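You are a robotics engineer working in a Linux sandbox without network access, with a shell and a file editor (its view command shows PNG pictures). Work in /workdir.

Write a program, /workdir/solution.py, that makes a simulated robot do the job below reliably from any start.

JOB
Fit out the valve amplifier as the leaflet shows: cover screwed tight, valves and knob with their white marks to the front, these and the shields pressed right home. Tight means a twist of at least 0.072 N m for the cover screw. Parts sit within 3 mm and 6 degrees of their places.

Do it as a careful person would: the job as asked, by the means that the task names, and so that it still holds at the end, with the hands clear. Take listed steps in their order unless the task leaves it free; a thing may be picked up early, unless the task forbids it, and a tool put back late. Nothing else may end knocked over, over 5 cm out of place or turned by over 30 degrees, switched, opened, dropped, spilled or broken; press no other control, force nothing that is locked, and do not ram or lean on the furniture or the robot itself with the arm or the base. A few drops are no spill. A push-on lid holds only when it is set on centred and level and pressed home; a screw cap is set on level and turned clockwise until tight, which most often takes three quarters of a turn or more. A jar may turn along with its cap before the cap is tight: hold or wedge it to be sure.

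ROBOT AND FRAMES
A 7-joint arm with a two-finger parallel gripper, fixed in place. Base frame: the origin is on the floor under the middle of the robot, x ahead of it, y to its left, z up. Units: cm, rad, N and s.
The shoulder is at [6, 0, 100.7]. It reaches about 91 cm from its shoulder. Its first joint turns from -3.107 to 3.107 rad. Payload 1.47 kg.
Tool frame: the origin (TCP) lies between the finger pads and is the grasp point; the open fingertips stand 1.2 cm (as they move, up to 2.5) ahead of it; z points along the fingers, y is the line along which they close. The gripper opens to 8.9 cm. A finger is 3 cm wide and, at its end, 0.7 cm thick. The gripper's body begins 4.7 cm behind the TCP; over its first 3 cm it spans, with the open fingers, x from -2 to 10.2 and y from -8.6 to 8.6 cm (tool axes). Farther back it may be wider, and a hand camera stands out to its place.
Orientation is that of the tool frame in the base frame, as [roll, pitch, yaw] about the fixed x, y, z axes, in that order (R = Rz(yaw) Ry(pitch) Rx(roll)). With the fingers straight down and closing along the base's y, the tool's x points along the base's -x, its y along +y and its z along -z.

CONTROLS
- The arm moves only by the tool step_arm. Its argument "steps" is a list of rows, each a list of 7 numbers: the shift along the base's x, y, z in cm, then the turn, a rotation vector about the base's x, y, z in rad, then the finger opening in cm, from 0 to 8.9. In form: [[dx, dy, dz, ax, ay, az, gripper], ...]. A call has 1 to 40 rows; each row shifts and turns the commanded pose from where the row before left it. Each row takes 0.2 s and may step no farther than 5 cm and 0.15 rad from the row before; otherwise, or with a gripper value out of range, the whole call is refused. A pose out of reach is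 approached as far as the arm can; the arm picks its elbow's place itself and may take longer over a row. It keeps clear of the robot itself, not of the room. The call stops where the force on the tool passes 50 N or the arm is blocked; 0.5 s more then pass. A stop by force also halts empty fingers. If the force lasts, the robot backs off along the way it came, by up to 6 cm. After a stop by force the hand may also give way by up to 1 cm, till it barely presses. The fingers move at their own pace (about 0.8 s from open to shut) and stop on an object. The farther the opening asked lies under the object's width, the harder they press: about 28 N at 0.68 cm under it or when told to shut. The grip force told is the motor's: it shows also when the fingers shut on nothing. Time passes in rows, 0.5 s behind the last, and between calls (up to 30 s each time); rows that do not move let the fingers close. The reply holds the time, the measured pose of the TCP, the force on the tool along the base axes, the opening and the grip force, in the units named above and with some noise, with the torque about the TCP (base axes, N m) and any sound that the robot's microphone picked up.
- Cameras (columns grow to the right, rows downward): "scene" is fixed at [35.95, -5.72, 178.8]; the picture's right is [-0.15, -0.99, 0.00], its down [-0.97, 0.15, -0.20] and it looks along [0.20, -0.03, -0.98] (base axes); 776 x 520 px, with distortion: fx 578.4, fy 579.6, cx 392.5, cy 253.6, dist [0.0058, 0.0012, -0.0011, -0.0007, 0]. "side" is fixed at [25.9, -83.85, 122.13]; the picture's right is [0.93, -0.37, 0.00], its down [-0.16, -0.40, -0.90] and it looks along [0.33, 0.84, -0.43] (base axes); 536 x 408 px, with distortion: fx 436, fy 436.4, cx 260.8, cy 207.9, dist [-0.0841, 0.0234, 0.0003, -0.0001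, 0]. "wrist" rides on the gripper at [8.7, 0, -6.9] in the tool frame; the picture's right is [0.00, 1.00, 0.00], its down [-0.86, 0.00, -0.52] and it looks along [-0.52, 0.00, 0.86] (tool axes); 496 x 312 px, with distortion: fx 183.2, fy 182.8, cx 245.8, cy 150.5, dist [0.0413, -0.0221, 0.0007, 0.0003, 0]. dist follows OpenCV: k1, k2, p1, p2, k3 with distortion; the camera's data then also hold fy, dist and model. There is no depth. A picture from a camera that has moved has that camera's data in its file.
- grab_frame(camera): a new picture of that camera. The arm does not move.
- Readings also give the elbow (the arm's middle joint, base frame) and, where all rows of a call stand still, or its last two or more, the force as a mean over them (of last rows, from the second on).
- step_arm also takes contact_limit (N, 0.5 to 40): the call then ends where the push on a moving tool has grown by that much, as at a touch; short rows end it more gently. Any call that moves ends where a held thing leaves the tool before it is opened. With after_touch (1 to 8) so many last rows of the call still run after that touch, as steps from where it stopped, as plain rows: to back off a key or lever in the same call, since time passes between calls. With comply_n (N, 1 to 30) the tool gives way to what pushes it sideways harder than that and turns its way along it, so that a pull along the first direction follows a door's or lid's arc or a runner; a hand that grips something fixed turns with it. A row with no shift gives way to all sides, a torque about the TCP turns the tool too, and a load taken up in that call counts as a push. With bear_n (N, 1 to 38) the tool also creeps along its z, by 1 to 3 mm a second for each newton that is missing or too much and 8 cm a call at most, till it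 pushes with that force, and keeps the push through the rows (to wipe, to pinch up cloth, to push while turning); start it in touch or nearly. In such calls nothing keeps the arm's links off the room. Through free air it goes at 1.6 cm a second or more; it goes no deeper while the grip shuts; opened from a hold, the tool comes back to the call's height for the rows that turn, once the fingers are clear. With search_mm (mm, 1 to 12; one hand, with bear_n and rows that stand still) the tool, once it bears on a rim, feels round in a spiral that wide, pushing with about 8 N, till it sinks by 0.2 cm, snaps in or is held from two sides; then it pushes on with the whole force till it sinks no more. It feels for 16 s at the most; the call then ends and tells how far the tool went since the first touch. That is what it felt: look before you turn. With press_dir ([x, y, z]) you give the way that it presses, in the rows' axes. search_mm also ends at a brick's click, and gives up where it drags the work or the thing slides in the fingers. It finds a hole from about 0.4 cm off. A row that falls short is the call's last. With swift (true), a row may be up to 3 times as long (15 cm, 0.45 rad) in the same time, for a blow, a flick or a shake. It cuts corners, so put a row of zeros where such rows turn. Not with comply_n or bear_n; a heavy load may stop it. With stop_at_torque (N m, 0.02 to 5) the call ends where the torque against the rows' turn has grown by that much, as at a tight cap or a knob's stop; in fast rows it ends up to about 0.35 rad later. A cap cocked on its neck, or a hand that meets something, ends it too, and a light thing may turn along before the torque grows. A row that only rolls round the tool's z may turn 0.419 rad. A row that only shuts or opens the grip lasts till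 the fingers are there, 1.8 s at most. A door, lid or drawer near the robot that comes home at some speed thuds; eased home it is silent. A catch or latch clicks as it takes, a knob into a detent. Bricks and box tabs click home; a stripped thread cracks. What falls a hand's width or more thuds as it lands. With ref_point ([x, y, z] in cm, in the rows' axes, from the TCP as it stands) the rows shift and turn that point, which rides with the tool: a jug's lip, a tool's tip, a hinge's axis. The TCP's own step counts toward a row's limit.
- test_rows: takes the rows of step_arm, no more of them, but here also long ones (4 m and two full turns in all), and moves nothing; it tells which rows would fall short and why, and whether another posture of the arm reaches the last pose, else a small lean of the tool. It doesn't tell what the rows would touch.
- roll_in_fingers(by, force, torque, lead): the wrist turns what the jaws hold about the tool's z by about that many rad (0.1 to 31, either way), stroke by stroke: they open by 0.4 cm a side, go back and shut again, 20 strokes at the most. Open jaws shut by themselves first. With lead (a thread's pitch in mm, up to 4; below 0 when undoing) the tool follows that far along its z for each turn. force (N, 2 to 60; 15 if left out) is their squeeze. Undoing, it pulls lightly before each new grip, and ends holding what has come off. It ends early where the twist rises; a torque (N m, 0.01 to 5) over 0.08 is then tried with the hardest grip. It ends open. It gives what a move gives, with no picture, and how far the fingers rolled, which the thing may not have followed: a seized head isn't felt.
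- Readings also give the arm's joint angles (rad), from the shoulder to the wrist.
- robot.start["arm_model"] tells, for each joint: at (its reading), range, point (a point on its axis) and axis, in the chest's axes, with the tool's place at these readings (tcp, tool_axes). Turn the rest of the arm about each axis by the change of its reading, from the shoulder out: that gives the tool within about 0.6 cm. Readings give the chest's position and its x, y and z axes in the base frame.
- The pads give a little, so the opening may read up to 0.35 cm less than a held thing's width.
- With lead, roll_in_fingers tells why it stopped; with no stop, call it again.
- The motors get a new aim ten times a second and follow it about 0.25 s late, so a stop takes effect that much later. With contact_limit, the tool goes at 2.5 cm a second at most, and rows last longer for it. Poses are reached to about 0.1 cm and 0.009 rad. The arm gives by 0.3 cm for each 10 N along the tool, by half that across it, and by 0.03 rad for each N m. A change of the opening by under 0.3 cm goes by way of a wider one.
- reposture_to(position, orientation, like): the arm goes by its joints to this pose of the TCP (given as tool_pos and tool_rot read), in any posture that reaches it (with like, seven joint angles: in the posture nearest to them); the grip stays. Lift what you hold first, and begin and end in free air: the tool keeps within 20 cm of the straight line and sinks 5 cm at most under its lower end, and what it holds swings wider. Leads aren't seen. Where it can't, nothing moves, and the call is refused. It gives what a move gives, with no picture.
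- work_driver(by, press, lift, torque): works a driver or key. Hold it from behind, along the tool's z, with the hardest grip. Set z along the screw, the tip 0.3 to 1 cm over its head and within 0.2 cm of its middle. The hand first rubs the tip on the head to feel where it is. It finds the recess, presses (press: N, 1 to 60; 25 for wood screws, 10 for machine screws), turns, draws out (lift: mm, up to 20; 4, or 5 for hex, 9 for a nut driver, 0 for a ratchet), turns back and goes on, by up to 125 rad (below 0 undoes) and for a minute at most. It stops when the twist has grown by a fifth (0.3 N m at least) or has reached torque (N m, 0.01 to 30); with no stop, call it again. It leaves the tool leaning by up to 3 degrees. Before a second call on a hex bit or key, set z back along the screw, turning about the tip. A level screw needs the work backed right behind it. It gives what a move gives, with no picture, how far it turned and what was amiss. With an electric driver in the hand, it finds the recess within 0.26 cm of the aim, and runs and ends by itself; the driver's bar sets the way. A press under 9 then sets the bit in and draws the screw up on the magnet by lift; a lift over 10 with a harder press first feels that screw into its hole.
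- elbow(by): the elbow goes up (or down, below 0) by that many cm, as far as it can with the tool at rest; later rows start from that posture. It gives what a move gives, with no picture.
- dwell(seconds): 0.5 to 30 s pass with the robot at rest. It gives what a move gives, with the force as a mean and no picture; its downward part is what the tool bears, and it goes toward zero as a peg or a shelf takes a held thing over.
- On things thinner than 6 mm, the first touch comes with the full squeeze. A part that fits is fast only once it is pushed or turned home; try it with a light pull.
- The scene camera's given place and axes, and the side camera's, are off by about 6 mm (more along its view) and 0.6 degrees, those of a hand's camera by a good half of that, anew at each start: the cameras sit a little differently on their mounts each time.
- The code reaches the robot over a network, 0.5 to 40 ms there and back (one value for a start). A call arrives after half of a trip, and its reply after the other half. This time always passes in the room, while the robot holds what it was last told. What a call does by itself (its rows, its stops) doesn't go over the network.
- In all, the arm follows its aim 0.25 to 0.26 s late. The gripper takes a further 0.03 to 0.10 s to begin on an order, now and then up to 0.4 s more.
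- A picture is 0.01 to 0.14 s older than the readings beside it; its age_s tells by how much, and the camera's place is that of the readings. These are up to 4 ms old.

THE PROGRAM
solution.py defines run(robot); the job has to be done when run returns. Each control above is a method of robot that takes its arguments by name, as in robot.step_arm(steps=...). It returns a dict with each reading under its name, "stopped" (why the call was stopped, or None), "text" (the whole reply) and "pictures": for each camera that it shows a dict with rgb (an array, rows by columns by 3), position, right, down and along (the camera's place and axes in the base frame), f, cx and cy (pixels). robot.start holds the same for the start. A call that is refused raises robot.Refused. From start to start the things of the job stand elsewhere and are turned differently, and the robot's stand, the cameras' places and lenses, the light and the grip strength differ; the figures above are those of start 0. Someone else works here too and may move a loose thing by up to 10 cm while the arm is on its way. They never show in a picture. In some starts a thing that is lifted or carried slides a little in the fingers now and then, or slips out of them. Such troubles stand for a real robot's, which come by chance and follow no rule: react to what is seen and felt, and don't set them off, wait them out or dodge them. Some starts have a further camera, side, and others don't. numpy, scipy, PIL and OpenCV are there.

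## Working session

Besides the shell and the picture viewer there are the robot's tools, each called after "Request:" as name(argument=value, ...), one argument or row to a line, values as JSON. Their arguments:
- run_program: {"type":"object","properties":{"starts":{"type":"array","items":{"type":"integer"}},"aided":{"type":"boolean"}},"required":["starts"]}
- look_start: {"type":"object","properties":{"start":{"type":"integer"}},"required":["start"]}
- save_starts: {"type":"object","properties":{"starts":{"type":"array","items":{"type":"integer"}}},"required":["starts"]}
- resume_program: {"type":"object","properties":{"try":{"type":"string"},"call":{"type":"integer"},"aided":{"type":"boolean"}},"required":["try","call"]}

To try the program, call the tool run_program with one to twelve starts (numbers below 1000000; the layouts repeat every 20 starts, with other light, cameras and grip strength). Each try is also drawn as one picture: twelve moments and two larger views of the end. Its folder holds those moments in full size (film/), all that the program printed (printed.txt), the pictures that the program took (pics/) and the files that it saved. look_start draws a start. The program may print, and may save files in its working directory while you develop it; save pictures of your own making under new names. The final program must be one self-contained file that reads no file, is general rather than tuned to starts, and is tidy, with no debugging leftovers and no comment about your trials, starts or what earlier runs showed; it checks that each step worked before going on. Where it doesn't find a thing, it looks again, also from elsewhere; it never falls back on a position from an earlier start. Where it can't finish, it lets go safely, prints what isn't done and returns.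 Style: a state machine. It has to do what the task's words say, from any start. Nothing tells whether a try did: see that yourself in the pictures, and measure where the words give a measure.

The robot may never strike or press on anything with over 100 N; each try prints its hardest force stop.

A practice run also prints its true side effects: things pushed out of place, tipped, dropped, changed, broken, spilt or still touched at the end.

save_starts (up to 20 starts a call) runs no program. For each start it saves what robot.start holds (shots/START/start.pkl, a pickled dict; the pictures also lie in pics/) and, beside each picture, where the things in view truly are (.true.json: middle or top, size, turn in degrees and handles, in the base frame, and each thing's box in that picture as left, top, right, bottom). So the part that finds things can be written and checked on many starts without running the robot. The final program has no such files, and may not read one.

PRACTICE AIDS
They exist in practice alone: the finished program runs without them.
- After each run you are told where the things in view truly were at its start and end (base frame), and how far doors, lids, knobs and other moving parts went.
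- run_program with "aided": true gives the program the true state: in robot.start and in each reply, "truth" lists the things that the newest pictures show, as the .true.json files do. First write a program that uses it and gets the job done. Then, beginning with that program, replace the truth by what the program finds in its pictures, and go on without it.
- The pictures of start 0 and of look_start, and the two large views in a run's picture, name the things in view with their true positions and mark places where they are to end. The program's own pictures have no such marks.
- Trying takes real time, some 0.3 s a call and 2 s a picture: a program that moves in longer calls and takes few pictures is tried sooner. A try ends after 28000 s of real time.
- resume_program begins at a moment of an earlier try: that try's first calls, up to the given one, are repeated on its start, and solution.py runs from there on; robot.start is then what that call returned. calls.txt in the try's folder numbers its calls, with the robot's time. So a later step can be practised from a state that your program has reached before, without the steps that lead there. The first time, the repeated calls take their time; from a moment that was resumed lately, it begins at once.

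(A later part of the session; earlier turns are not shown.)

```bash
cd /workdir && cat src/a_head.py src/b_plan.py
```

```text
"""Fit out the valve amplifier: cover, two screws, knob, rectifier, driver valves, shields, power valves.

Units are cm, rad and N, in the robot's base frame. A hand pose is (x, y, z, yaw, tilt): the hand's camera
stands out toward yaw, and a positive tilt swings the fingers toward the camera's side. The chassis frame
has u toward its back and v toward its left; its front is -u.
"""
import itertools
import math
from dataclasses import dataclass, replace
from enum import Enum, auto

import cv2
import numpy as np
from scipy.optimize import least_squares
from scipy.spatial.transform import Rotation

# ---------------------------------------------------------------------------------------------------- the kit

BENCH_Z = 73.0          # nominal height of the bench; the chassis fit measures it
DECK = 5.8              # top of the chassis over the bench
POST = 5.0              # top of the cover's posts over the deck
PIN = 1.5               # length of a valve's pins
SCREW_TWIST = 0.1       # N m at which the screwdriver is stopped, well over the 0.072 that counts as tight
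GIVE = 0.03             # cm that the arm gives for each N along the tool
CAMERA_IN_TOOL = np.array([8.673, -0.008, -6.957])
DOWN = np.array([0.0, 0.0, -1.0])
UP = -DOWN


@dataclass(frozen=True)
class Kind:
    """Shape of a thing: an upright box with rounded corners, which is a cylinder when half is (0, 0)."""
    half: tuple
    radius: float
    height: float
    grip_at: float = 0.0    # height of the TCP over the thing's foot while it is held

    @property
    def width(self):
        return 2 * (self.half[1] + self.radius)


KINDS = {
    'chassis': Kind((10.0, 15.0), 0.0, DECK),
    'rack': Kind((10.5, 6.0), 0.0, 2.6),
    'block': Kind((3.6, 1.8), 0.0, 2.4),
    'stand': Kind((5.25, 3.5), 0.2, 7.0),
    'other stand': Kind((5.25, 3.5), 0.2, 7.0),
    'tool': Kind((1.7, 1.7), 0.4, 22.0, 18.4),      # the blue electric screwdriver that the leaflet shows
    'other tool': Kind((1.7, 1.7), 0.6, 22.0),      # the yellow one of the kit next door
    'cover': Kind((5.0, 2.8), 0.0, 5.2, 4.2),
    'screw': Kind((0.0, 0.0), 0.45, 2.0, 4.0),
    'knob': Kind((0.0, 0.0), 1.4, 1.8, 2.85),
    'rectifier': Kind((0.0, 0.0), 1.8, 10.9, 8.2),
    'driver': Kind((0.0, 0.0), 1.5, 9.0, 6.6),
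    'shield': Kind((0.0, 0.0), 2.1, 8.1, 7.0),
    'power': Kind((0.0, 0.0), 2.3, 12.7, 9.2),
}
VALVES = ('rectifier', 'driver', 'power')
MARKED = VALVES + ('knob',)
# What a holder is stocked with: kind, u, v and height of its foot in the holder's frame.
HOLES = {'rack': (('rectifier', 4.0, -3.6, 1.1), ('driver', -4.0, -3.6, 1.1), ('driver', -8.0, 3.6, 1.1),
                  ('power', 0.0, 3.6, 1.1), ('power', 8.0, 3.6, 1.1)),
         'block': (('screw', -1.8, 0.0, 1.6), ('screw', 1.8, 0.0, 1.6)),
         'stand': (('tool', 0.0, 0.0, 0.6),), 'other stand': (('other tool', 0.0, 0.0, 0.6),)}
HOLDER = {kind: holder for holder, holes in HOLES.items() for kind, *_ in holes}
SUNK = {kind: KINDS[holder].height - foot for holder, holes in HOLES.items() for kind, _, _, foot in holes}
# What stands on the bare chassis: u, v, half sizes, radius, height over the deck.
FIXTURES = ((6.6, 11.8, 3.0, 3.0, 0.0, 5.2), (6.6, -11.8, 3.0, 3.0, 0.0, 5.2), (6.6, 0.0, 2.4, 4.5, 0.0, POST),
            (-6.0, 6.8, 0.0, 0.0, 1.9, 1.3), (-6.0, -6.8, 0.0, 0.0, 1.9, 1.3), (-6.6, 0.0, 0.0, 0.0, 0.3, 1.5))


@dataclass(frozen=True)
class Place:
    """Where a part belongs. Heights are those of the part's foot over the deck."""
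    name: str
    kind: str
    u: float
    v: float
    home: float             # when it is fitted
    meet: float             # where it first meets its counterpart
    clear: float            # where it passes over all that stands at the place

    @property
    def turn(self):
        """Yaw of the fitted part in the chassis frame; None where any will do."""
        return math.pi if self.kind in MARKED else math.pi / 2 if self.kind == 'cover' else None


PLACES = (
    Place('cover', 'cover', 6.6, 0.0, 0.0, 0.0, POST),
    Place('right screw', 'screw', 6.6, -3.9, 4.1, 5.2, 5.2),
    Place('left screw', 'screw', 6.6, 3.9, 4.1, 5.2, 5.2),
    Place('knob', 'knob', -6.6, 0.0, 0.2, 1.5, 1.5),
    Place('rectifier', 'rectifier', -0.2, 0.0, -PIN, 0.0, 0.0),
    Place('right driver valve', 'driver', -6.0, -6.8, -PIN, 0.0, 1.3),
    Place('left driver valve', 'driver', -6.0, 6.8, -PIN, 0.0, 1.3),
    Place('right shield', 'shield', -6.0, -6.8, 0.0, 1.3, 7.6),
    Place('left shield', 'shield', -6.0, 6.8, 0.0, 1.3, 7.6),
    Place('right power valve', 'power', -0.4, -11.8, -PIN, 0.0, 0.0),
    Place('left power valve', 'power', -0.4, 11.8, -PIN, 0.0, 0.0),
)
# Where the screwdriver's tip works.
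HEADS = tuple(replace(place, kind='tool', home=5.42, meet=5.92, clear=6.1) for place in PLACES if place.kind == 'screw')


def way_back(name, kind):
    """The place of a part that goes back to where it stood; heights count from its foot there."""
    return Place(name, kind, 0.0, 0.0, 0.0, SUNK.get(kind, 0.0), SUNK.get(kind, 0.0))


STEPS = (*(('fit', place) for place in PLACES[:3]), *(('tighten', head) for head in HEADS),
         ('put back', way_back('screwdriver', 'tool')), *(('fit', place) for place in PLACES[3:]))


@dataclass(eq=False)
class Thing:
    """A thing on the bench. The yaw of a knob or a valve is the direction of its white mark.

    A part that has fallen over is tipped by an angle, with its foot pointing toward its yaw."""
    kind: str
    foot: np.ndarray
    yaw: float = 0.0
    score: float = 0.0
    hole: tuple = None      # the holder's kind and the hole's number, for what stands in a holder
    tipped: float = 0.0

    def is_like(self, other):
        return other is not None and self.kind == other.kind and math.dist(self.foot, other.foot) < 1.7

    def point(self, u, v, w=0.0):
        return self.foot + self.axes() @ [u, v, w]

    def axes(self):
        return tool_axes(self.yaw, self.tipped) * [1, -1, -1]

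    def prism(self):
        shape = KINDS[self.kind]
        if self.tipped:
            x, y, z = self.point(0.0, 0.0, shape.height / 2)
            return x, y, self.yaw, shape.height / 2, shape.radius, 0.0, z + shape.radius
        return *self.foot[:2], self.yaw, *shape.half, shape.radius, self.foot[2] + shape.height


class Trouble(Exception):
    """A step did not work; the state machine decides what follows."""


# --------------------------------------------------------------------------------------------------- geometry

def wrap(angle):
    return (angle + math.pi) % (2 * math.pi) - math.pi


def unit(v):
    return v / np.maximum(np.linalg.norm(v, axis=-1, keepdims=True), 1e-9)


def rot_z(angle):
    c, s = math.cos(angle), math.sin(angle)
    return np.array([[c, -s, 0.0], [s, c, 0.0], [0.0, 0.0, 1.0]])


def tool_axes(yaw, tilt):
    """Rotation matrices of the tool for one or many yaws and tilts."""
    yaw, tilt = np.broadcast_arrays(np.asarray(yaw, float), np.asarray(tilt, float))
    cy, sy, ct, st = np.cos(yaw), np.sin(yaw), np.cos(tilt), np.sin(tilt)
    return np.stack([np.stack([cy * ct, sy, cy * st], -1), np.stack([sy * ct, -cy, sy * st], -1),
                     np.stack([st, 0 * st, -ct], -1)], -2)


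def shifted(pose, shift):
    return np.r_[pose[:3] + shift, pose[3:]]


@dataclass
class Hold:
    """How a part sits in the fingers."""
    kind: str
    foot: np.ndarray        # the part's foot in the tool frame
    lean: float             # the tool's tilt at which the part is upright
    spin: float             # the part's yaw less the tool's

    @classmethod
    def planned(cls, kind, lean, spin, aside=0.0, higher=0.0):
        """The hold that keeps the fingertips' lower corner off whatever the part stands on."""
        shape, inward = KINDS[kind], tool_axes(0.0, lean).T
        if kind == 'screw':
            return cls(kind, np.array([-0.7 * np.sign(lean), 0.0, 2.5]) + inward @ DOWN * 1.5, lean, spin)
        if kind == 'knob':
            rise = 0.35 + higher + abs(math.sin(lean)) * (1.5 + aside * np.sign(lean))
            return cls(kind, np.array([aside, 0.0, 2.5]) + inward @ DOWN * rise, lean, spin)
        return cls(kind, inward @ [aside, 0.0, -shape.grip_at - higher], lean, spin)

    def pose(self, foot, yaw):
        """The hand pose that has the part upright, with this foot and yaw."""
        turn = yaw - self.spin
        return np.r_[foot - tool_axes(turn, self.lean) @ self.foot, turn, self.lean]

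    def moved(self, before, after):
        """This hold, shifted and tilted as the one before is into the one after."""
        return replace(self, foot=self.foot + after.foot - before.foot, lean=self.lean + after.lean - before.lean)

    def top(self):
        """The middle of the part's top in the tool frame."""
        return self.foot + self.axes()[:, 2] * KINDS[self.kind].height

    def bite(self):
        """How much of the part's height lies between the pads."""
        return KINDS[self.kind].height - (self.foot[2] - 2.5) / math.cos(self.lean)

    def axes(self):
        """The part's axes in the tool frame."""
        return tool_axes(0.0, self.lean).T @ rot_z(self.spin)

    def hidden_ahead(self, height):
        """How far ahead of the part a holder must stand, that far below it, to show past the part's top."""
        shape = KINDS[self.kind]
        ahead, _, below = tool_axes(0.0, self.lean) @ (self.top() - CAMERA_IN_TOOL) * (1, 1, -1)
        return max(12.0 + (ahead + shape.width / 2) / max(below, 1.0) * (shape.height + height - 7.0), 9.0)

    def spheres(self):
        shape = KINDS[self.kind]
        if self.kind == 'cover':
            own = [(x, y, 1.4, 1.8) for x in (-3.7, -1.2, 1.2, 3.7) for y in (-1.5, 1.5)]
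        elif self.kind == 'tool':
            own = [(0.0, 0.0, z, 0.5) for z in (0.5, 2.0, 4.0, 6.0)] + [(0.0, 0.0, z, 2.6) for z in (10.0, 13.0, 16.0, 19.0, 20.5)]
        else:
            r = min(shape.radius, 1.2)
            own = [(0.0, 0.0, r, r)] + [(0.0, 0.0, z, shape.radius) for z in np.arange(3.0, shape.height - 1, 2.0)]
        own = np.array(own)
        return np.c_[own[:, :3] @ self.axes().T + self.foot, own[:, 3]]


# --------------------------------------------------------------------------------------------------- planning

MAX_ROLL = 2.8          # the last joint stays inside this
LOW_GAP = 2.0           # how far a carried part keeps off what it passes
CLUTTER = 2.0           # height of what may lie on the bench unseen
MAKESHIFT = 20.0        # cost of a pose that is taken only where nothing else will do
LEANS = np.radians([0, 7, -7, 13, -13, 19, -19, 25, -25, 32, -32, 40, -40])
TOOL_LEANS = np.radians(np.arange(0, 81, 5))
# How far off its middle and how much higher than usual each kind may be held where room is short.
SHIFTS = {kind: ((0.0,), (0.0,)) for kind in KINDS} | {
    'cover': ((0.0, 1.0, -1.0, 2.0, -2.0, 3.0, -3.0), (0.0, 0.7, 1.4)), 'knob': ((0.0, 0.9, -0.9), (0.0, 0.3, 0.6)),
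    'tool': ((0.0, 1.2), (0.0,))}


def tip_length(opening):
    """How far the fingertips stand ahead of the TCP."""
    return float(np.interp(opening, [0.0, 3.0, 4.2, 5.6, 7.2, 8.9], [2.5, 2.5, 2.4, 2.2, 1.85, 1.25]))


def hand_spheres(opening):
    """Spheres (x, y, z, radius) in the tool frame that fill out the hand."""
    half, tip = opening / 2, tip_length(opening)
    spheres = [(0, 0, -7.0, 2.5), (0, 0, -17, 4.5), (0, 0, -22, 4.8),
               (9.3, 0, -8, 2.1), (6, 0, -10.6, 1.3), (-4.2, 0, -9.4, 2.0), (-4.2, 0, -11.4, 2.0)]
    pivot, knuckle = np.array([half + 1.1, tip - 4.4]), np.array([4.2 + 0.72 * half, tip - 6.7 - 0.28 * half])
    for side in (-1, 1):
        spheres += [(x, side * (half + out), tip - back, r) for x in (-1.0, 1.0)
                    for out, back, r in ((0.35, 0.5, 0.5), (0.45, 1.5, 0.65), (0.6, 2.7, 0.8))]
        spheres += [(0, side * y, z, 1.55) for y, z in (pivot, (pivot + knuckle) / 2, knuckle, (knuckle + (4.5, -9.5)) / 2)]
        spheres += [(0, side * y, z, r) for y, z, r in ((2.9, -6.9, 2.5), (2.3, -9.8, 3.1), (1.6, -12.8, 3.7))]
    return np.array(spheres, float)


def prism_gaps(points, prisms):
    """Level distance from points to the outlines of upright prisms, one column for each prism."""
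    dx, dy = points[..., 0, None] - prisms[:, 0], points[..., 1, None] - prisms[:, 1]
    c, s = np.cos(prisms[:, 2]), np.sin(prisms[:, 2])
    u, v = np.abs(c * dx + s * dy) - prisms[:, 3], np.abs(c * dy - s * dx) - prisms[:, 4]
    return np.hypot(np.maximum(u, 0), np.maximum(v, 0)) + np.minimum(np.maximum(u, v), 0) - prisms[:, 5]


class Kinematics:
    """The arm with its elbow straight up, solved for many poses at once."""

    def __init__(self, start):
        model, chest = start['arm_model'], np.array(start['chest axes']).T
        points = np.array(model['point']) @ chest.T + start['chest position']
        tcp = chest @ model['tcp'] + start['chest position']
        self.shoulder, elbow, wrist = points[1], points[3], points[5]
        self.upper, self.fore = np.linalg.norm(elbow - self.shoulder), np.linalg.norm(wrist - elbow)
        self.fore_skew = math.acos(unit(wrist - elbow) @ unit(chest @ model['axis'][4]))
        self.upper_skew = math.acos(unit(elbow - self.shoulder) @ unit(chest @ model['axis'][2]))
        local = Rotation.from_euler('xyz', start['tool_rot']).inv().apply(wrist - tcp)
        self.hand, self.offset = -local[2], math.hypot(*local[:2])
        self.roll_zero = model['at'][6] + math.atan2(local[1], local[0])

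    def azimuth(self, point):
        return math.atan2(point[1] - self.shoulder[1], point[0] - self.shoulder[0])

    def polar(self, pose, roll=0.0):
        """Azimuth, radius, height, yaw from the azimuth (wound as the last joint's roll tells), tilt."""
        azimuth, radius = self.azimuth(pose), math.dist(pose[:2], self.shoulder[:2])
        return np.array([azimuth, radius, pose[2], wrap(pose[3] - azimuth + roll) - roll, pose[4]])

    def from_polar(self, polar):
        azimuth, radius, z, yaw, tilt = np.moveaxis(polar, -1, 0)
        return np.stack([self.shoulder[0] + radius * np.cos(azimuth), self.shoulder[1] + radius * np.sin(azimuth),
                         z, yaw + azimuth, tilt], -1)

    def solve(self, poses):
        """Joint angles, the wrist's place and the reach that is left, for each pose."""
        axes = tool_axes(poses[:, 3], poses[:, 4])
        along = axes[:, :, 2]
        hub = poses[:, :3] - self.hand * along
        forward = unit((hub - self.shoulder) * [1, 1, 0])
        for _ in range(10):
            out = unit(forward - along * np.sum(forward * along, 1, keepdims=True))
            wrist = hub - self.offset * out
            x, y, z = (wrist - self.shoulder).T
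            span = np.sqrt(x * x + y * y + z * z)
            reached = np.minimum(span, self.upper + self.fore - 1e-3)
            rise, base = np.arcsin(z / span), np.arctan2(y, x)
            at_wrist = np.arccos(np.clip((self.fore ** 2 + reached ** 2 - self.upper ** 2) / (2 * self.fore * reached), -1, 1))
< truncated lines 318-364 >
...      return np.where((strain > 1.15) | (gap < least - 0.3), np.inf, cost)

    def opening_for(self, kind):
        return KINDS[kind].width + {'cover': 1.8, 'tool': 2.4}.get(kind, 1.4)

    def hover(self, grasp, thing):
        """The pose from which the hand looks at a thing and goes in to it."""
        top = max(thing.foot[2] + KINDS[thing.kind].height + 5.0, self.world.bench + 11.5)
        return shifted(grasp, -tool_axes(*grasp[3:])[:, 2] * (top - grasp[2]) / math.cos(grasp[4]))

    def choose_hold(self, thing, place):
        """The cheapest hold that serves both where the thing stands and at its place, after its cost."""
        spins = np.radians(np.arange(-180, 180, {'cover': 180, 'tool': 90}.get(thing.kind, 10)))
        leans, places = (TOOL_LEANS, HEADS) if thing.kind == 'tool' else (LEANS, [place])
        spheres, prisms = hand_spheres(self.opening_for(thing.kind)), self.world.prisms(without=thing)
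        best = (math.inf, None)
        for extra, aside, higher in sorted((0.15 * a * a + 0.7 * h, a, h) for a, h in itertools.product(*SHIFTS[thing.kind])):
            if extra >= best[0]:
                break
            holds, picks = [], []
            for lean, spin in itertools.product(leans, spins):
                hold = Hold.planned(thing.kind, lean, spin, aside, higher)
                grasp = hold.pose(thing.foot, thing.yaw)
                if hold.bite() > 0.4:
                    hover = self.hover(grasp, thing)
                    holds.append(hold)
                    picks.append([grasp, (2 * grasp + hover) / 3, hover, shifted(grasp, UP * self.world.pull_out(thing))])
            if not holds:
                continue
            cost = self.cost(np.array(picks), spheres, prisms) + extra
            cost += [self.own_cost(hold) + 0.05 * abs(self.kin.polar(pick[0])[3]) for hold, pick in zip(holds, picks)]
            for index in np.argsort(cost):
                if cost[index] < best[0]:
                    setting = max(self.choose_yaw(holds[index], each)[1] for each in places)
                    best = min(best, (cost[index] + setting, holds[index]), key=lambda option: option[0])
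        return best

    @staticmethod
    def own_cost(hold):
        """An upright hand is best, but its camera should see a valve's stripe, and the screwdriver's top and side."""
        leaning = 0.006 * (math.degrees(hold.lean) - 22.0 * (hold.kind == 'tool')) ** 2
        return leaning + (hold.spin ** 2 + 6 * max(abs(hold.spin) - 0.5, 0) ** 2) * (hold.kind in VALVES)

    def choose_yaw(self, hold, place):
        """The part's yaw at its place, where that is free, and the cost of setting it there."""
        if place.turn is None:
            yaws = hold.spin + np.radians(np.arange(-180, 180, 15))
        else:
            yaws = self.world.chassis.yaw + place.turn + np.array([0.0, math.pi] if place.kind == 'cover' else [0.0])
        stages = ((place.home - 0.3, -0.35 * (place.kind == 'tool')), (place.meet, 0.0), (place.clear + 2.0, 0.0))
        poses = np.array([[hold.pose(self.world.site(place) + UP * height, yaw + turn) for height, turn in stages] for yaw in yaws])
        cost = self.cost(poses, hand_spheres(self.opening_for(hold.kind)), self.world.prisms(around=place))
        cost += 0.05 * np.abs([self.kin.polar(run[0])[3] for run in poses])
        return float(yaws[np.argmin(cost)]), float(cost.min())

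    def choose_press(self, hold, place, yaw):
        """The shut fingertips on a part's top, told as a hold of that part; as upright as the arm's reach allows."""
        for lean in np.linspace(0.0, hold.lean, 4):
            corner = np.array([-1.2 * np.clip(lean / 0.1, -1, 1), 0.0, 2.5])
            press = Hold(hold.kind, corner + tool_axes(0.0, lean).T @ DOWN * KINDS[hold.kind].height, lean, hold.spin)
            poses = np.array([[press.pose(self.world.site(place) + UP * height, yaw) for height in (place.home, place.meet + 1)]])
            if self.cost(poses, hand_spheres(0.0), self.world.prisms(around=place))[0] < MAKESHIFT:
                break
        return press

    def view(self, target, start, height, side=None, slant=0.4, yaws=np.arange(-2.5, 2.6, 0.5), tilts=(0.0, 0.3, -0.3, 0.6)):
        """A pose near start with the camera about that high over the target, and by that slant to that side of it."""
        azimuth, poses, extras = self.kin.azimuth(target), [], []
        for yaw, tilt, off, higher in itertools.product(yaws, tilts, (0.4, 0.2, 0.6), (0.0, 4.0, -4.0)):
            axes = tool_axes(azimuth + yaw, tilt)
            sight = axes @ [-off, 0.0, 1.0]
            camera = target + sight / sight[2] * (height + higher)
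            pose = np.r_[camera - axes @ CAMERA_IN_TOOL, azimuth + yaw, tilt]
            extra = 0.02 * math.dist(pose[:3], start[:3]) + 0.25 * abs(yaw - self.kin.polar(start)[3])
            extra += 0.5 * abs(tilt) + 1.5 * abs(off - 0.4) + 0.1 * abs(higher) + 5 * max(0.8 + sight[2] / np.linalg.norm(sight), 0)
            if side is not None:
                extra += 0.5 * np.linalg.norm((camera - target)[:2] - slant * height * rot_z(side)[:2, 0])
            poses.append([pose])
            extras.append(extra)
        cost = self.cost(np.array(poses), hand_spheres(8.9), self.world.prisms(), least=2.0) + extras
        if not np.isfinite(cost.min()):
            raise Trouble('there is no pose to look from')
        return poses[np.argmin(cost)][0]

    def between(self, corners, pace=3.2):
        """Poses along the legs that join polar corners, one for each row of a move."""
        poses = []
        for a, b in zip(corners, corners[1:]):
            d = b - a
            length = math.sqrt((d[0] * max(a[1], b[1])) ** 2 + d[1] ** 2 + d[2] ** 2)
            count = math.ceil(max(length / pace, math.hypot(d[3] + d[0], d[4]) / 0.125) - 1e-6)
            poses += [a + d * k / count for k in range(1, count + 1)]
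        return self.kin.from_polar(np.array(poses or [corners[-1]]))

    def route(self, start, roll, goal, spheres, held):
        """A path that keeps clear, or None. A part is carried low where that can be done."""
        ends, prisms = np.array([start, goal]), self.world.prisms()
        end_strain, end_gap, _, _ = self.judge(ends, spheres, prisms)
        a, b = self.kin.polar(start, roll), self.kin.polar(goal)

        def wanted_gap(path, margin, axes=3):
            away = np.linalg.norm(path[:, None, :axes] - ends[:, :axes], axis=2)
            return np.minimum((end_gap + 0.25 * away).min(1), margin)

        def best_of(paths, margin, per_height):
            best = (math.inf, None)
            for path in sorted(paths, key=len):
                if 0.03 * len(path) >= best[0]:
                    break
                strain, gap, unknown, rolls = self.judge(path, spheres, prisms)
                wanted = wanted_gap(path, margin)
                allowed = np.interp(np.arange(len(path)), (4, 16), (max(end_strain[0] + 0.1, 1.2), 1.2))
                jumps = np.abs(np.diff(rolls))[3:]
                if (strain > allowed).any() or (jumps > 0.6).any() or (gap < wanted_gap(path, 0.8, 2) - 0.3).any():
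                    continue
                cost = 0.03 * len(path) + 1.5 * max((wanted - gap).max(), 0) + 0.3 * max(-unknown.min(), 0)
                cost += 10.0 * max(strain.max() - max(*end_strain, 1.0), 0)
                best = min(best, (cost + per_height * (path[:, 2] - ends[:, 2].min()).sum(), path), key=lambda option: option[0])
            return best[1]

        path = None
        if held not in (None, 'tool'):
            tracks = [np.r_[[start], self.between(corners, 1.5)] for corners in self.tracks(a, b)]
            path = best_of([self.skim(track, ends, spheres, prisms, wanted_gap(track, LOW_GAP, 2)) for track in tracks], LOW_GAP, 0.01)
        return best_of(map(self.between, self.arches(a, b, held == 'tool')), 3.0, 0.0) if path is None else path

    @staticmethod
    def arches(a, b, steady):
        """Polar corners of ways that go up, across and down; steady ones keep the tilt."""
        yield [a, b]
        for rise, radius, early in itertools.product((0, 3, 6, 10, 14, 19), (99, 98, 68, 62, 54, 45), (0.0, 0.5, 1.0)):
            if (radius < 98 and radius >= max(a[1], b[1])) or (early and radius == 99):
                continue
            height, sides = max(a[2], b[2]) + rise, []
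            for end in (a, b):
                straight = np.r_[end[:2], end[2] + early * (height - end[2]), end[3:]]
                upright = radius < 99 and not steady
                sides.append([end, straight, np.r_[end[0], min(end[1], radius), height, end[3], end[4] * (not upright)]])
            yield sides[0] + sides[1][::-1]

    def tracks(self, a, b):
        """Polar corners of level ways: the direct one, and those over the free ends of the chassis' deck."""
        b = np.r_[b[:2], a[2], b[3:]]
        yield [a, b]
        for u, v in itertools.product((-7.0, -1.0), (-14.0, 14.0)):
            spot = self.world.chassis.point(u, v)
            before, after = (math.dist(spot[:2], self.kin.from_polar(end)[:2]) for end in (a, b))
            middle = a + (b - a) * before / (before + after)
            yield [a, np.r_[self.kin.polar(np.r_[spot, 0.0, 0.0])[:2], middle[2:]], b]

    def skim(self, track, ends, spheres, prisms, aside):
        """Raise a level track, in ramps, over all that it passes closer than aside, and join it to its ends."""
        centres = track[:, None, :3] + np.einsum('nij,kj->nki', tool_axes(track[:, 3], track[:, 4]), spheres[:, :3])
        passed = prism_gaps(centres, prisms) - spheres[:, 3, None] < np.maximum(aside - 0.05, 0.0)[:, None, None]
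        ground = np.where(passed, prisms[:, 6], 0.0).max(2).clip(self.world.bench + CLUTTER)
        needed = track[:, 2] + (ground + LOW_GAP + spheres[:, 3] - centres[..., 2]).max(1)
        needed[[0, -1]] = np.maximum(needed[[0, -1]], ends[:, 2])
        rows = np.arange(len(track))
        path = np.c_[track[:, :2], (needed - 2.0 * np.abs(rows[:, None] - rows)).max(1), track[:, 3:]]
        up, down = (np.linspace(low, high, 1 + math.ceil((high[2] - low[2]) / 2.0))
                    for low, high in ((ends[0], path[0]), (np.r_[ends[1, :3], path[-1, 3:]], path[-1])))
        return np.r_[up[1:], path[1:], down[::-1][1:]]


class World:
    """What is known of the bench."""

    def __init__(self):
        self.chassis = None
        self.loose = []         # holders, and the parts that stand by themselves
        self.emptied = set()    # the holders' holes that parts were taken from
        self.fitted = []        # places that have their part
        self.visited = []       # outlines of parts that were taken away: free ground

    @property
    def bench(self):
        return BENCH_Z if self.chassis is None else self.chassis.foot[2]

    def site(self, place):
        return self.chassis.point(place.u, place.v, DECK)

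    def at_home(self, place, chassis=None):
        chassis = chassis or self.chassis
        return Thing(place.kind, chassis.point(place.u, place.v, DECK + place.home), chassis.yaw + (place.turn or 0.0))

    def contents(self, holder):
        return [Thing(kind, holder.point(*at), wrap(holder.yaw + math.pi), hole=(holder.kind, number))
                for number, (kind, *at) in enumerate(HOLES.get(holder.kind, ())) if (holder.kind, number) not in self.emptied]

    def unfitted(self):
        return self.loose + [thing for holder in self.loose for thing in self.contents(holder)]

    def of_kind(self, kind):
        return [thing for thing in self.unfitted() if thing.kind == kind]

    def wanted(self, kind):
        """How many things of a kind should stand about."""
        return 1 if kind in HOLES else sum(place.kind == kind and place not in self.fitted for place in PLACES)

    def lacks(self, kind):
        """Whether too few things of a kind are known, not counting those that were looked for in vain."""
        return sum(thing.score > 0 for thing in self.of_kind(kind)) < self.wanted(kind)

    def doubt(self, kind):
        for thing in self.of_kind(kind):
            thing.score = 0.0

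    def is_free(self, thing, others):
        """Whether a thing could stand there, beside the chassis and these others."""
        prisms = np.array([other.prism() for other in [self.chassis, *others]])
        return prism_gaps(thing.foot, prisms).min() > 0.3 * KINDS[thing.kind].width

    def merge(self, kind, found, picture):
        """Take new finds as the last word. Former ones stay while too few are known, first those that are out of view."""
        former = [thing for thing in self.of_kind(kind) if all(math.dist(thing.foot, new.foot) > 3.0 for new in found)]
        former.sort(key=lambda thing: (thing.score == 0, bool(picture.shows(thing.foot))))
        self.loose = [thing for thing in self.loose if thing.kind != kind] + (found + former)[:self.wanted(kind)]

    def take(self, part):
        self.loose = [thing for thing in self.loose if not thing.is_like(part)]
        self.emptied.add(part.hole)
        if part.kind != 'tool':
            self.visited.append(part.prism())

    def restore(self, part):
        self.emptied.discard(part.hole)
        if part.hole is None:
            self.loose.append(part)

    @staticmethod
    def pull_out(thing):
        """How far a part must rise straight up to be free of what it stands in."""
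        return SUNK.get(thing.kind, 0.0) + 1.0

    def hole_offset(self, cover, place):
        """How far the cover's hole is off the post at a screw's place."""
        return (cover.point(place.v, 0.0) - self.site(place))[:2]

    def prisms(self, without=None, around=None):
        """Outlines (x, y, yaw, half sizes, radius, top) of the obstacles, less those that the hand works at."""
        rows = [thing.prism() for thing in self.unfitted() if not thing.is_like(without)
                and not (without and (without.kind, thing.kind) == ('screw', 'block'))]
        own = [(*self.chassis.point(u, v)[:2], self.chassis.yaw, a, b, r, self.bench + DECK + h) for u, v, a, b, r, h in FIXTURES]
        own += [self.at_home(place).prism() for place in self.fitted] + [self.chassis.prism()]
        if around is not None:
            own = [row for row in own if prism_gaps(self.site(around), np.array([row]))[0] > 0]
        return np.array(rows + own + [(0.0, 0.0, 0.0, 0.0, 0.0, 500.0, self.bench - 1.5)])

    def unknown_gaps(self, points, shoulder):
        """Behind the work, ground that is not known is taken to rise like a leaning leaflet."""
        known = [thing.prism() for thing in self.loose if 'stand' not in thing.kind]
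        away = prism_gaps(points, np.array(known + self.visited + [self.chassis.prism()])).min(-1) - 4.0
        behind = np.linalg.norm(points[..., :2] - shoulder[:2], axis=-1) - math.dist(self.chassis.foot[:2], shoulder[:2]) - 14.0
        over = points[..., 2] - self.bench
        return np.maximum((over - 2.2 * np.minimum(away, behind)) / 2.42, over - 32.0)
```

```bash
cd /workdir && sed -n 80,140p src/b_plan.py
```

```text
            wrist = hub - self.offset * out
            x, y, z = (wrist - self.shoulder).T
            span = np.sqrt(x * x + y * y + z * z)
            reached = np.minimum(span, self.upper + self.fore - 1e-3)
            rise, base = np.arcsin(z / span), np.arctan2(y, x)
            at_wrist = np.arccos(np.clip((self.fore ** 2 + reached ** 2 - self.upper ** 2) / (2 * self.fore * reached), -1, 1))
            slope = rise - at_wrist - self.fore_skew
            forward = np.stack([np.cos(base) * np.cos(slope), np.sin(base) * np.cos(slope), np.sin(slope)], 1)
        at_shoulder = np.arcsin(np.clip(np.sin(at_wrist) * self.fore / self.upper, -1, 1))
        left = np.stack([-np.sin(base), np.cos(base), 0 * base], 1)
        hinge = unit(np.cross(forward, along))
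        joints = np.stack([
            base, math.pi / 2 - rise - at_shoulder - self.upper_skew, 0 * base,
            at_shoulder + at_wrist + self.upper_skew + self.fore_skew,
            np.arctan2(np.sum(np.cross(left, hinge) * forward, 1), np.sum(left * hinge, 1)),
            np.arccos(np.clip(np.sum(forward * along, 1), -1, 1)),
            wrap(self.roll_zero - np.arctan2(-np.sum(out * axes[:, :, 1], 1), -np.sum(out * axes[:, :, 0], 1)))], 1)
        return joints, wrist, self.upper + self.fore - span

    @staticmethod
    def strain(joints, spare):
        """0 for an easy posture, 1 at the edge of what the arm follows well."""
        return np.maximum.reduce([(3.0 - spare) / 2.5, (0.65 - joints[:, 5]) / 0.3, (joints[:, 3] - 2.6) / 0.3,
                                  (np.abs(joints[:, 6]) - MAX_ROLL + 0.3) / 0.3, (np.abs(joints[:, 4]) - 1.2) / 0.5,
                                  0 * spare])


class Planner:
    """Chooses holds and paths that the arm can follow and that keep the hand off the known things."""

    def __init__(self, kinematics, world):
        self.kin, self.world = kinematics, world
        self.whim = 0.0         # chance added to all costs, so that a step that has failed is tried in another way
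        self.dice = np.random.default_rng(0)

    def judge(self, poses, spheres, prisms):
        """Strain, clearance from known things and clearance from unknown ground, for each pose."""
        joints, wrist, spare = self.kin.solve(poses)
        centres = poses[:, None, :3] + np.einsum('nij,kj->nki', tool_axes(poses[:, 3], poses[:, 4]), spheres[:, :3])
        centres, radii = np.concatenate([centres, wrist[:, None]], 1), np.r_[spheres[:, 3], 7.0]
        aside, above = prism_gaps(centres, prisms), centres[..., 2, None] - prisms[:, 6]
        gaps = np.hypot(np.maximum(aside, 0), np.maximum(above, 0)) + np.minimum(np.maximum(aside, above), 0)
        large = radii > 1.5
        unknown = self.world.unknown_gaps(centres[:, large], self.kin.shoulder) - radii[large]
        return self.kin.strain(joints, spare), (gaps.min(2) - radii).min(1), unknown.min(1), joints[:, 6]

    def cost(self, poses, spheres, prisms, least=0.15):
        """Cost of each of several short runs of poses; infinite where the hand cannot go."""
        strain, gap, unknown, _ = (a.reshape(poses.shape[:2]) for a in self.judge(poses.reshape(-1, 5), spheres, prisms))
        strain, gap, unknown = strain.max(1), gap.min(1), unknown.min(1)
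        cost = 2 * strain ** 2 + 3 * np.maximum(1.3 - gap, 0) ** 2 + 0.4 * np.maximum(0.5 - unknown, 0)
        cost += MAKESHIFT * ((strain > 1) | (gap < least)) + self.whim * self.dice.random(len(cost))
        return np.where((strain > 1.15) | (gap < least - 0.3), np.inf, cost)

    def opening_for(self, kind):
        return KINDS[kind].width + {'cover': 1.8, 'tool': 2.4}.get(kind, 1.4)

    def hover(self, grasp, thing):
        """The pose from which the hand looks at a thing and goes in to it."""
        top = max(thing.foot[2] + KINDS[thing.kind].height + 5.0, self.world.bench + 11.5)
        return shifted(grasp, -tool_axes(*grasp[3:])[:, 2] * (top - grasp[2]) / math.cos(grasp[4]))
```

```bash
cd /workdir && cat src/c_see.py
```

```text
# ----------------------------------------------------------------------------------------------------- vision

GREY, BLACK, WHITE, STEEL = (105, 104, 102), (22, 22, 22), (215, 215, 215), (175, 175, 175)
CREAM, WOOD, GREEN, COPPER = (190, 178, 138), (175, 128, 78), (72, 102, 88), (175, 95, 45)
TO_FEATURES = np.array([[1 / 3, 1 / 3, 1 / 3], [0.8, 0.0, -0.8], [-0.8, 1.6, -0.8]], np.float32)
TOOL_COLOURS = {'stand': (28, 62, 150), 'other stand': (200, 150, 20)}
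# Radii of a valve's base at its side, foot and neck, and radius and height of the rim of its silvered cap.
VALVE_LOOKS = {'rectifier': (1.66, 1.58, 1.48, 1.25, 10.5), 'driver': (1.51, 1.47, 1.42, 1.02, 8.72),
               'power': (1.64, 1.55, 1.45, 1.36, 12.18)}
SLOTS = np.arange(-3, 4) * 0.7
TOOL_SKIRT = 11.5       # height of the lower edge of the screwdriver's body over its tip


def features(rgb):
    """Log brightness, warmth and greenness: exposure and colour cast only shift them."""
    return cv2.transform(np.log(np.asarray(rgb, np.float32) + 12.0), TO_FEATURES)


class Picture:
    """A camera's picture with its place, which a mount correction (shift and turn in its own axes) amends."""

    def __init__(self, data, place, mount=np.zeros(6)):
        self.rgb = np.asarray(data['rgb'])
        self.focal = np.array([data['f'], data.get('fy', data['f'])])
        self.centre = np.array([data['cx'], data['cy']])
        self.dist = np.array(data.get('dist', np.zeros(5)), float)
        self.given = (np.array(place, float), np.array([data['right'], data['down'], data['along']], float).T)
        self.remount(mount)
        self.features = features(self.rgb)
        sharp, mean = (cv2.GaussianBlur(self.rgb.astype(np.float32), (0, 0), blur) for blur in (0.6, 3.0))
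        self.slopes = [cv2.transform(cv2.Sobel(sharp, -1, *order, scale=1 / 8) / (mean + 12.0), TO_FEATURES)
                       for order in ((1, 0), (0, 1))]
        self.free = np.ones(self.rgb.shape[:2], np.uint8)

    def remount(self, mount):
        place, axes = self.given
        self.place = place + axes @ mount[:3]
        self.axes = axes @ Rotation.from_rotvec(mount[3:]).as_matrix()

    def project(self, points, precision=np.float32):
        """Pixels of points; those that the lens cannot show fall outside the picture."""
        local = (np.asarray(points, float) - self.place) @ self.axes
        depth = np.maximum(local[..., 2], 1e-3)
        x, y = local[..., 0] / depth, local[..., 1] / depth
        r2, (k1, k2, p1, p2) = x * x + y * y, self.dist[:4]
        gain = 1 + r2 * (k1 + k2 * r2)
        pixels = np.stack([x * gain + 2 * p1 * x * y + p2 * (r2 + 2 * x * x),
                           y * gain + p1 * (r2 + 2 * y * y) + 2 * p2 * x * y], -1) * self.focal + self.centre
        return np.where((r2 < 2.9)[..., None], pixels, -50.0).astype(precision)

    def on_level(self, pixel, z):
        """The point at height z that a pixel shows."""
        matrix = np.array([[self.focal[0], 0, self.centre[0]], [0, self.focal[1], self.centre[1]], [0, 0, 1.0]])
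        ray = self.axes @ np.r_[cv2.undistortPoints(np.array([[pixel]], float), matrix, self.dist).ravel(), 1.0]
        return self.place + ray * (z - self.place[2]) / ray[2]

    def mask_out(self, centres, radii):
        """Mark what these spheres of the robot hide."""
        for centre, radius in zip(centres, radii):
            sight = unit(centre - self.place)
            side = unit(np.cross(sight, self.axes[:, 1]))
            rim = self.project([centre + radius * (math.cos(a) * side + math.sin(a) * np.cross(sight, side))
                                for a in np.arange(0, 2 * math.pi, 0.4)])
            rim = rim[rim[:, 0] != -50.0]
            if len(rim) > 2:
                cv2.fillConvexPoly(self.free, np.round(rim).astype(np.int32), 0)

    def sample(self, image, points):
        """Values of an image at points, which are arranged in rows and columns."""
        return cv2.remap(image, self.project(points), None, cv2.INTER_LINEAR)

    def shows(self, points):
        pixels = self.project(np.reshape(points, (1, -1, 3)))
        return cv2.remap(self.free, pixels, None, cv2.INTER_NEAREST).reshape(np.shape(points)[:-1]) > 0

    def plan(self, centre, half, step):
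        """The level plane through centre seen from above: columns along x, rows along y; and where it is in view."""
        ticks = np.arange(-round(half / step), round(half / step) + 1) * step
        points = centre + np.stack([*np.meshgrid(ticks, ticks), np.zeros((len(ticks),) * 2)], -1)
        pixels = self.project(points)
        blur = 0.45 * step * self.focal[0] / np.linalg.norm(centre - self.place)
        image = cv2.GaussianBlur(self.features, (0, 0), blur) if blur > 0.5 else self.features
        view, seen = cv2.remap(image, pixels, None, cv2.INTER_LINEAR), cv2.remap(self.free, pixels, None, cv2.INTER_NEAREST) > 0
        view[~seen] = np.median(view[seen], axis=0) if seen.any() else 0.0
        return view, seen


class Sketch:
    """A small drawing of a thing from above, in its own axes, to be matched with a plan view."""
    FINE = 4

    def __init__(self, half_u, half_v, step, ground):
        self.step, self.count = step, np.array([round(half_u / step), round(half_v / step)])
        columns, rows = (2 * self.count + 1) * self.FINE
        self.canvas = np.full((rows, columns, 3), ground, np.uint8)

    def fill(self, points, colour):
        pixels = (np.asarray(points) / self.step + self.count + 0.5) * self.FINE - 0.5
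        cv2.fillConvexPoly(self.canvas, cv2.convexHull(np.round(pixels * 16).astype(np.int32)), colour, cv2.LINE_8, 4)

    def box(self, u, v, half_u, half_v, colour, to=(0.0, 0.0)):
        corners = np.array([(u + a * half_u, v + b * half_v) for a in (-1, 1) for b in (-1, 1)])
        self.fill(np.r_[corners, corners + to], colour)

    def disc(self, u, v, radius, colour, to=(0.0, 0.0)):
        """A disc, drawn out toward another centre where an upright cylinder is seen at a slant."""
        ring = circle(radius, 24)[:, :2] + (u, v)
        self.fill(np.r_[ring, ring + to], colour)

    def template(self):
        small = cv2.resize(self.canvas, tuple(2 * self.count + 1), interpolation=cv2.INTER_AREA)
        return features(cv2.GaussianBlur(small, (0, 0), 0.6))


def circle(radius, count, z=0.0):
    angles = np.arange(count) * 2 * math.pi / count
    return np.stack([radius * np.cos(angles), radius * np.sin(angles), np.full(count, z)], 1)


def sketch(kind, step, slant, tool=None):
    """The template of a kind and the height that it lies at; slant is how things shift per cm of height over it."""
    slant = np.asarray(slant)
    if kind == 'chassis':
        art = Sketch(11.0, 16.0, step, GREY)
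        art.box(0, 0, 10, 15, GREEN)
        for place in PLACES:
            if place.kind in VALVES:
                art.disc(place.u, place.v, 1.6, (150, 148, 140) if place.kind == 'driver' else (200, 195, 175))
        for v in (-11.8, 11.8):
            art.box(*(np.array([6.6, v]) + 3 * slant), 3.0, 3.0, BLACK)
        art.box(*(np.array([6.6, 0.0]) + 3 * slant), 2.2, 1.3, COPPER)
        art.box(*(np.array([6.6, 0.0]) + 4 * slant), 1.1, 2.5, (70, 70, 72))
    elif kind == 'rack':
        art = Sketch(11.7, 7.2, step, GREY)
        art.box(0, 0, 10.5, 6, WOOD)
        for valve, u, v, _ in HOLES[kind]:
            art.disc(u, v, 0.85 * KINDS[valve].radius, (100, 92, 80), slant * (KINDS[valve].height - 3.0))
    elif kind == 'block':
        art = Sketch(4.8, 2.9, step, GREY)
        art.box(0, 0, 3.6, 1.8, WOOD)
    elif kind in TOOL_COLOURS:
        art = Sketch(8.7, 8.7, step, GREY)
        art.box(0, 0, 5.25, 3.5, (120, 85, 50), -6.5 * slant)
        art.box(0, 0, 5.25, 3.5, WOOD)
        art.disc(0, 0, 0.5, (90, 65, 40))
        if tool is not None:
            art.box(*(4.5 * slant), 2.2, 2.2, tool, 13.5 * slant)
    elif kind == 'cover':
        art = Sketch(5.6, 3.4, step, GREY)
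        art.box(0, 0, 5, 2.8, CREAM)
        for u in SLOTS:
            art.box(u, 0, 0.15, 1.7, (45, 42, 35))
        for u in (-3.9, 3.9):
            art.disc(u, 0, 0.3, (60, 55, 45))
    elif kind == 'shield':
        art = Sketch(2.7, 2.7, step, GREY)
        art.disc(0, 0, 2.05, STEEL)
        art.disc(0, 0, 0.9, (70, 70, 70))
    else:
        art = Sketch(2.8, 2.8, step, GREY)
        art.disc(0, 0, 1.35, (32, 32, 32), -1.8 * slant)
    return art.template()


SEARCH = {   # plan step, yaw step in degrees, yaw range in degrees
    'chassis': (0.5, 5, 360), 'rack': (0.4, 5, 360), 'block': (0.25, 6, 180), 'stand': (0.3, 6, 180),
    'other stand': (0.3, 6, 180), 'cover': (0.2, 6, 180), 'shield': (0.2, 1, 1), 'knob': (0.2, 1, 1)}


def search(picture, kind, centre, half, count=3, colour=None):
    """The best matches of a kind within half of centre, which gives the height that it stands at."""
    step, turn, span = SEARCH[kind]
    shape = KINDS[kind]
    level = np.asarray(centre, float) + UP * shape.height
    view, seen = picture.plan(level, half + step * math.hypot(*sketch(kind, step, np.zeros(2)).shape[:2]) / 2, step)
    size, middle = view.shape[0], (view.shape[0] - 1) / 2
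    slant = (level - picture.place)[:2] / (picture.place[2] - level[2]) * (half < 20)
    found, apart = [], min(0.9 * shape.width, 6.0)
    for yaw in np.radians(np.arange(0, span, turn)):
        axes = rot_z(yaw)[:2, :2]
        to_view = np.c_[axes, middle - axes @ [middle, middle]]
        turned = cv2.warpAffine(view, to_view, (size, size), flags=cv2.INTER_LINEAR | cv2.WARP_INVERSE_MAP,
                                borderMode=cv2.BORDER_REPLICATE)
        template = sketch(kind, step, slant @ axes, colour)
        scores = match(turned, template)
        for _ in range(count):
            _, score, _, (column, row) = cv2.minMaxLoc(scores)
            pixel = to_view @ np.r_[peak(scores, row, column) + (np.array(template.shape[1::-1]) - 1) / 2, 1.0]
            offset = (pixel - middle) * step
            if np.abs(offset).max() <= half and seen[round(pixel[1]), round(pixel[0])]:
                found.append(Thing(kind, np.asarray(centre, float) + np.r_[offset, 0.0], wrap(yaw), score))
            cv2.circle(scores, (column, row), round(apart / step), -1.0, -1)
    best = []
    for thing in sorted(found, key=lambda t: -t.score):
        if all(math.dist(thing.foot, other.foot) > apart or (span > 180 and abs(wrap(thing.yaw - other.yaw)) > 2.0)
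               for other in best):
            best.append(thing)
    return best[:count]


def search_stand(picture, kind, centre, half):
    """Matches of a stand with its electric screwdriver, which shows as a large blue or yellow patch."""
    step, stands = 0.4, []
    view, seen = picture.plan(centre + UP * 16.0, half, step)
    warmth = view[..., 1] - np.median(view[..., 1])
    mask = warmth < -0.55 if kind == 'stand' else (warmth > 0.85) & (view[..., 2] > 0.35)
    mask = cv2.morphologyEx((mask & seen).astype(np.uint8), cv2.MORPH_OPEN, np.ones((4, 4), np.uint8))
    _, _, stats, middles = cv2.connectedComponentsWithStats(mask)
    for area, middle in zip(stats[1:, cv2.CC_STAT_AREA] * step ** 2, middles[1:]):
        if 11.0 < area < 130.0:
            near = centre + np.r_[(middle - (len(view) - 1) / 2) * step, 0.0]
            stands += search(picture, kind, near, 6.0, 1, TOOL_COLOURS[kind])
    return [stand for stand in stands if stand.score > 0.45]


def match(view, template):
    """Normalised correlation, damped where the view has far less contrast than the template."""
    rows, columns = template.shape[:2]
    centred = template - template.mean((0, 1))
    product = cv2.matchTemplate(view - view.mean((0, 1)), centred, cv2.TM_CCORR)
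    mean, square = (cv2.blur(image, (columns, rows), anchor=(0, 0))[:product.shape[0], :product.shape[1]]
                    for image in (view, view * view))
    own = float((centred ** 2).sum(2).mean())
    spread = np.maximum((square - mean * mean).sum(2), 0) + 0.04 * own
    return product / (rows * columns * np.sqrt(spread * own))


def peak(scores, row, column):
    """Column and row of a maximum, to a fraction of a pixel."""
    def vertex(line, at):
        if not 0 < at < len(line) - 1:
            return at
        a, b, c = line[at - 1:at + 2]
        return at + float(np.clip((a - c) / min(2 * (a - 2 * b + c), -1e-9), -0.5, 0.5))
    return np.array([vertex(scores[row], column), vertex(scores[:, column], row)])
```

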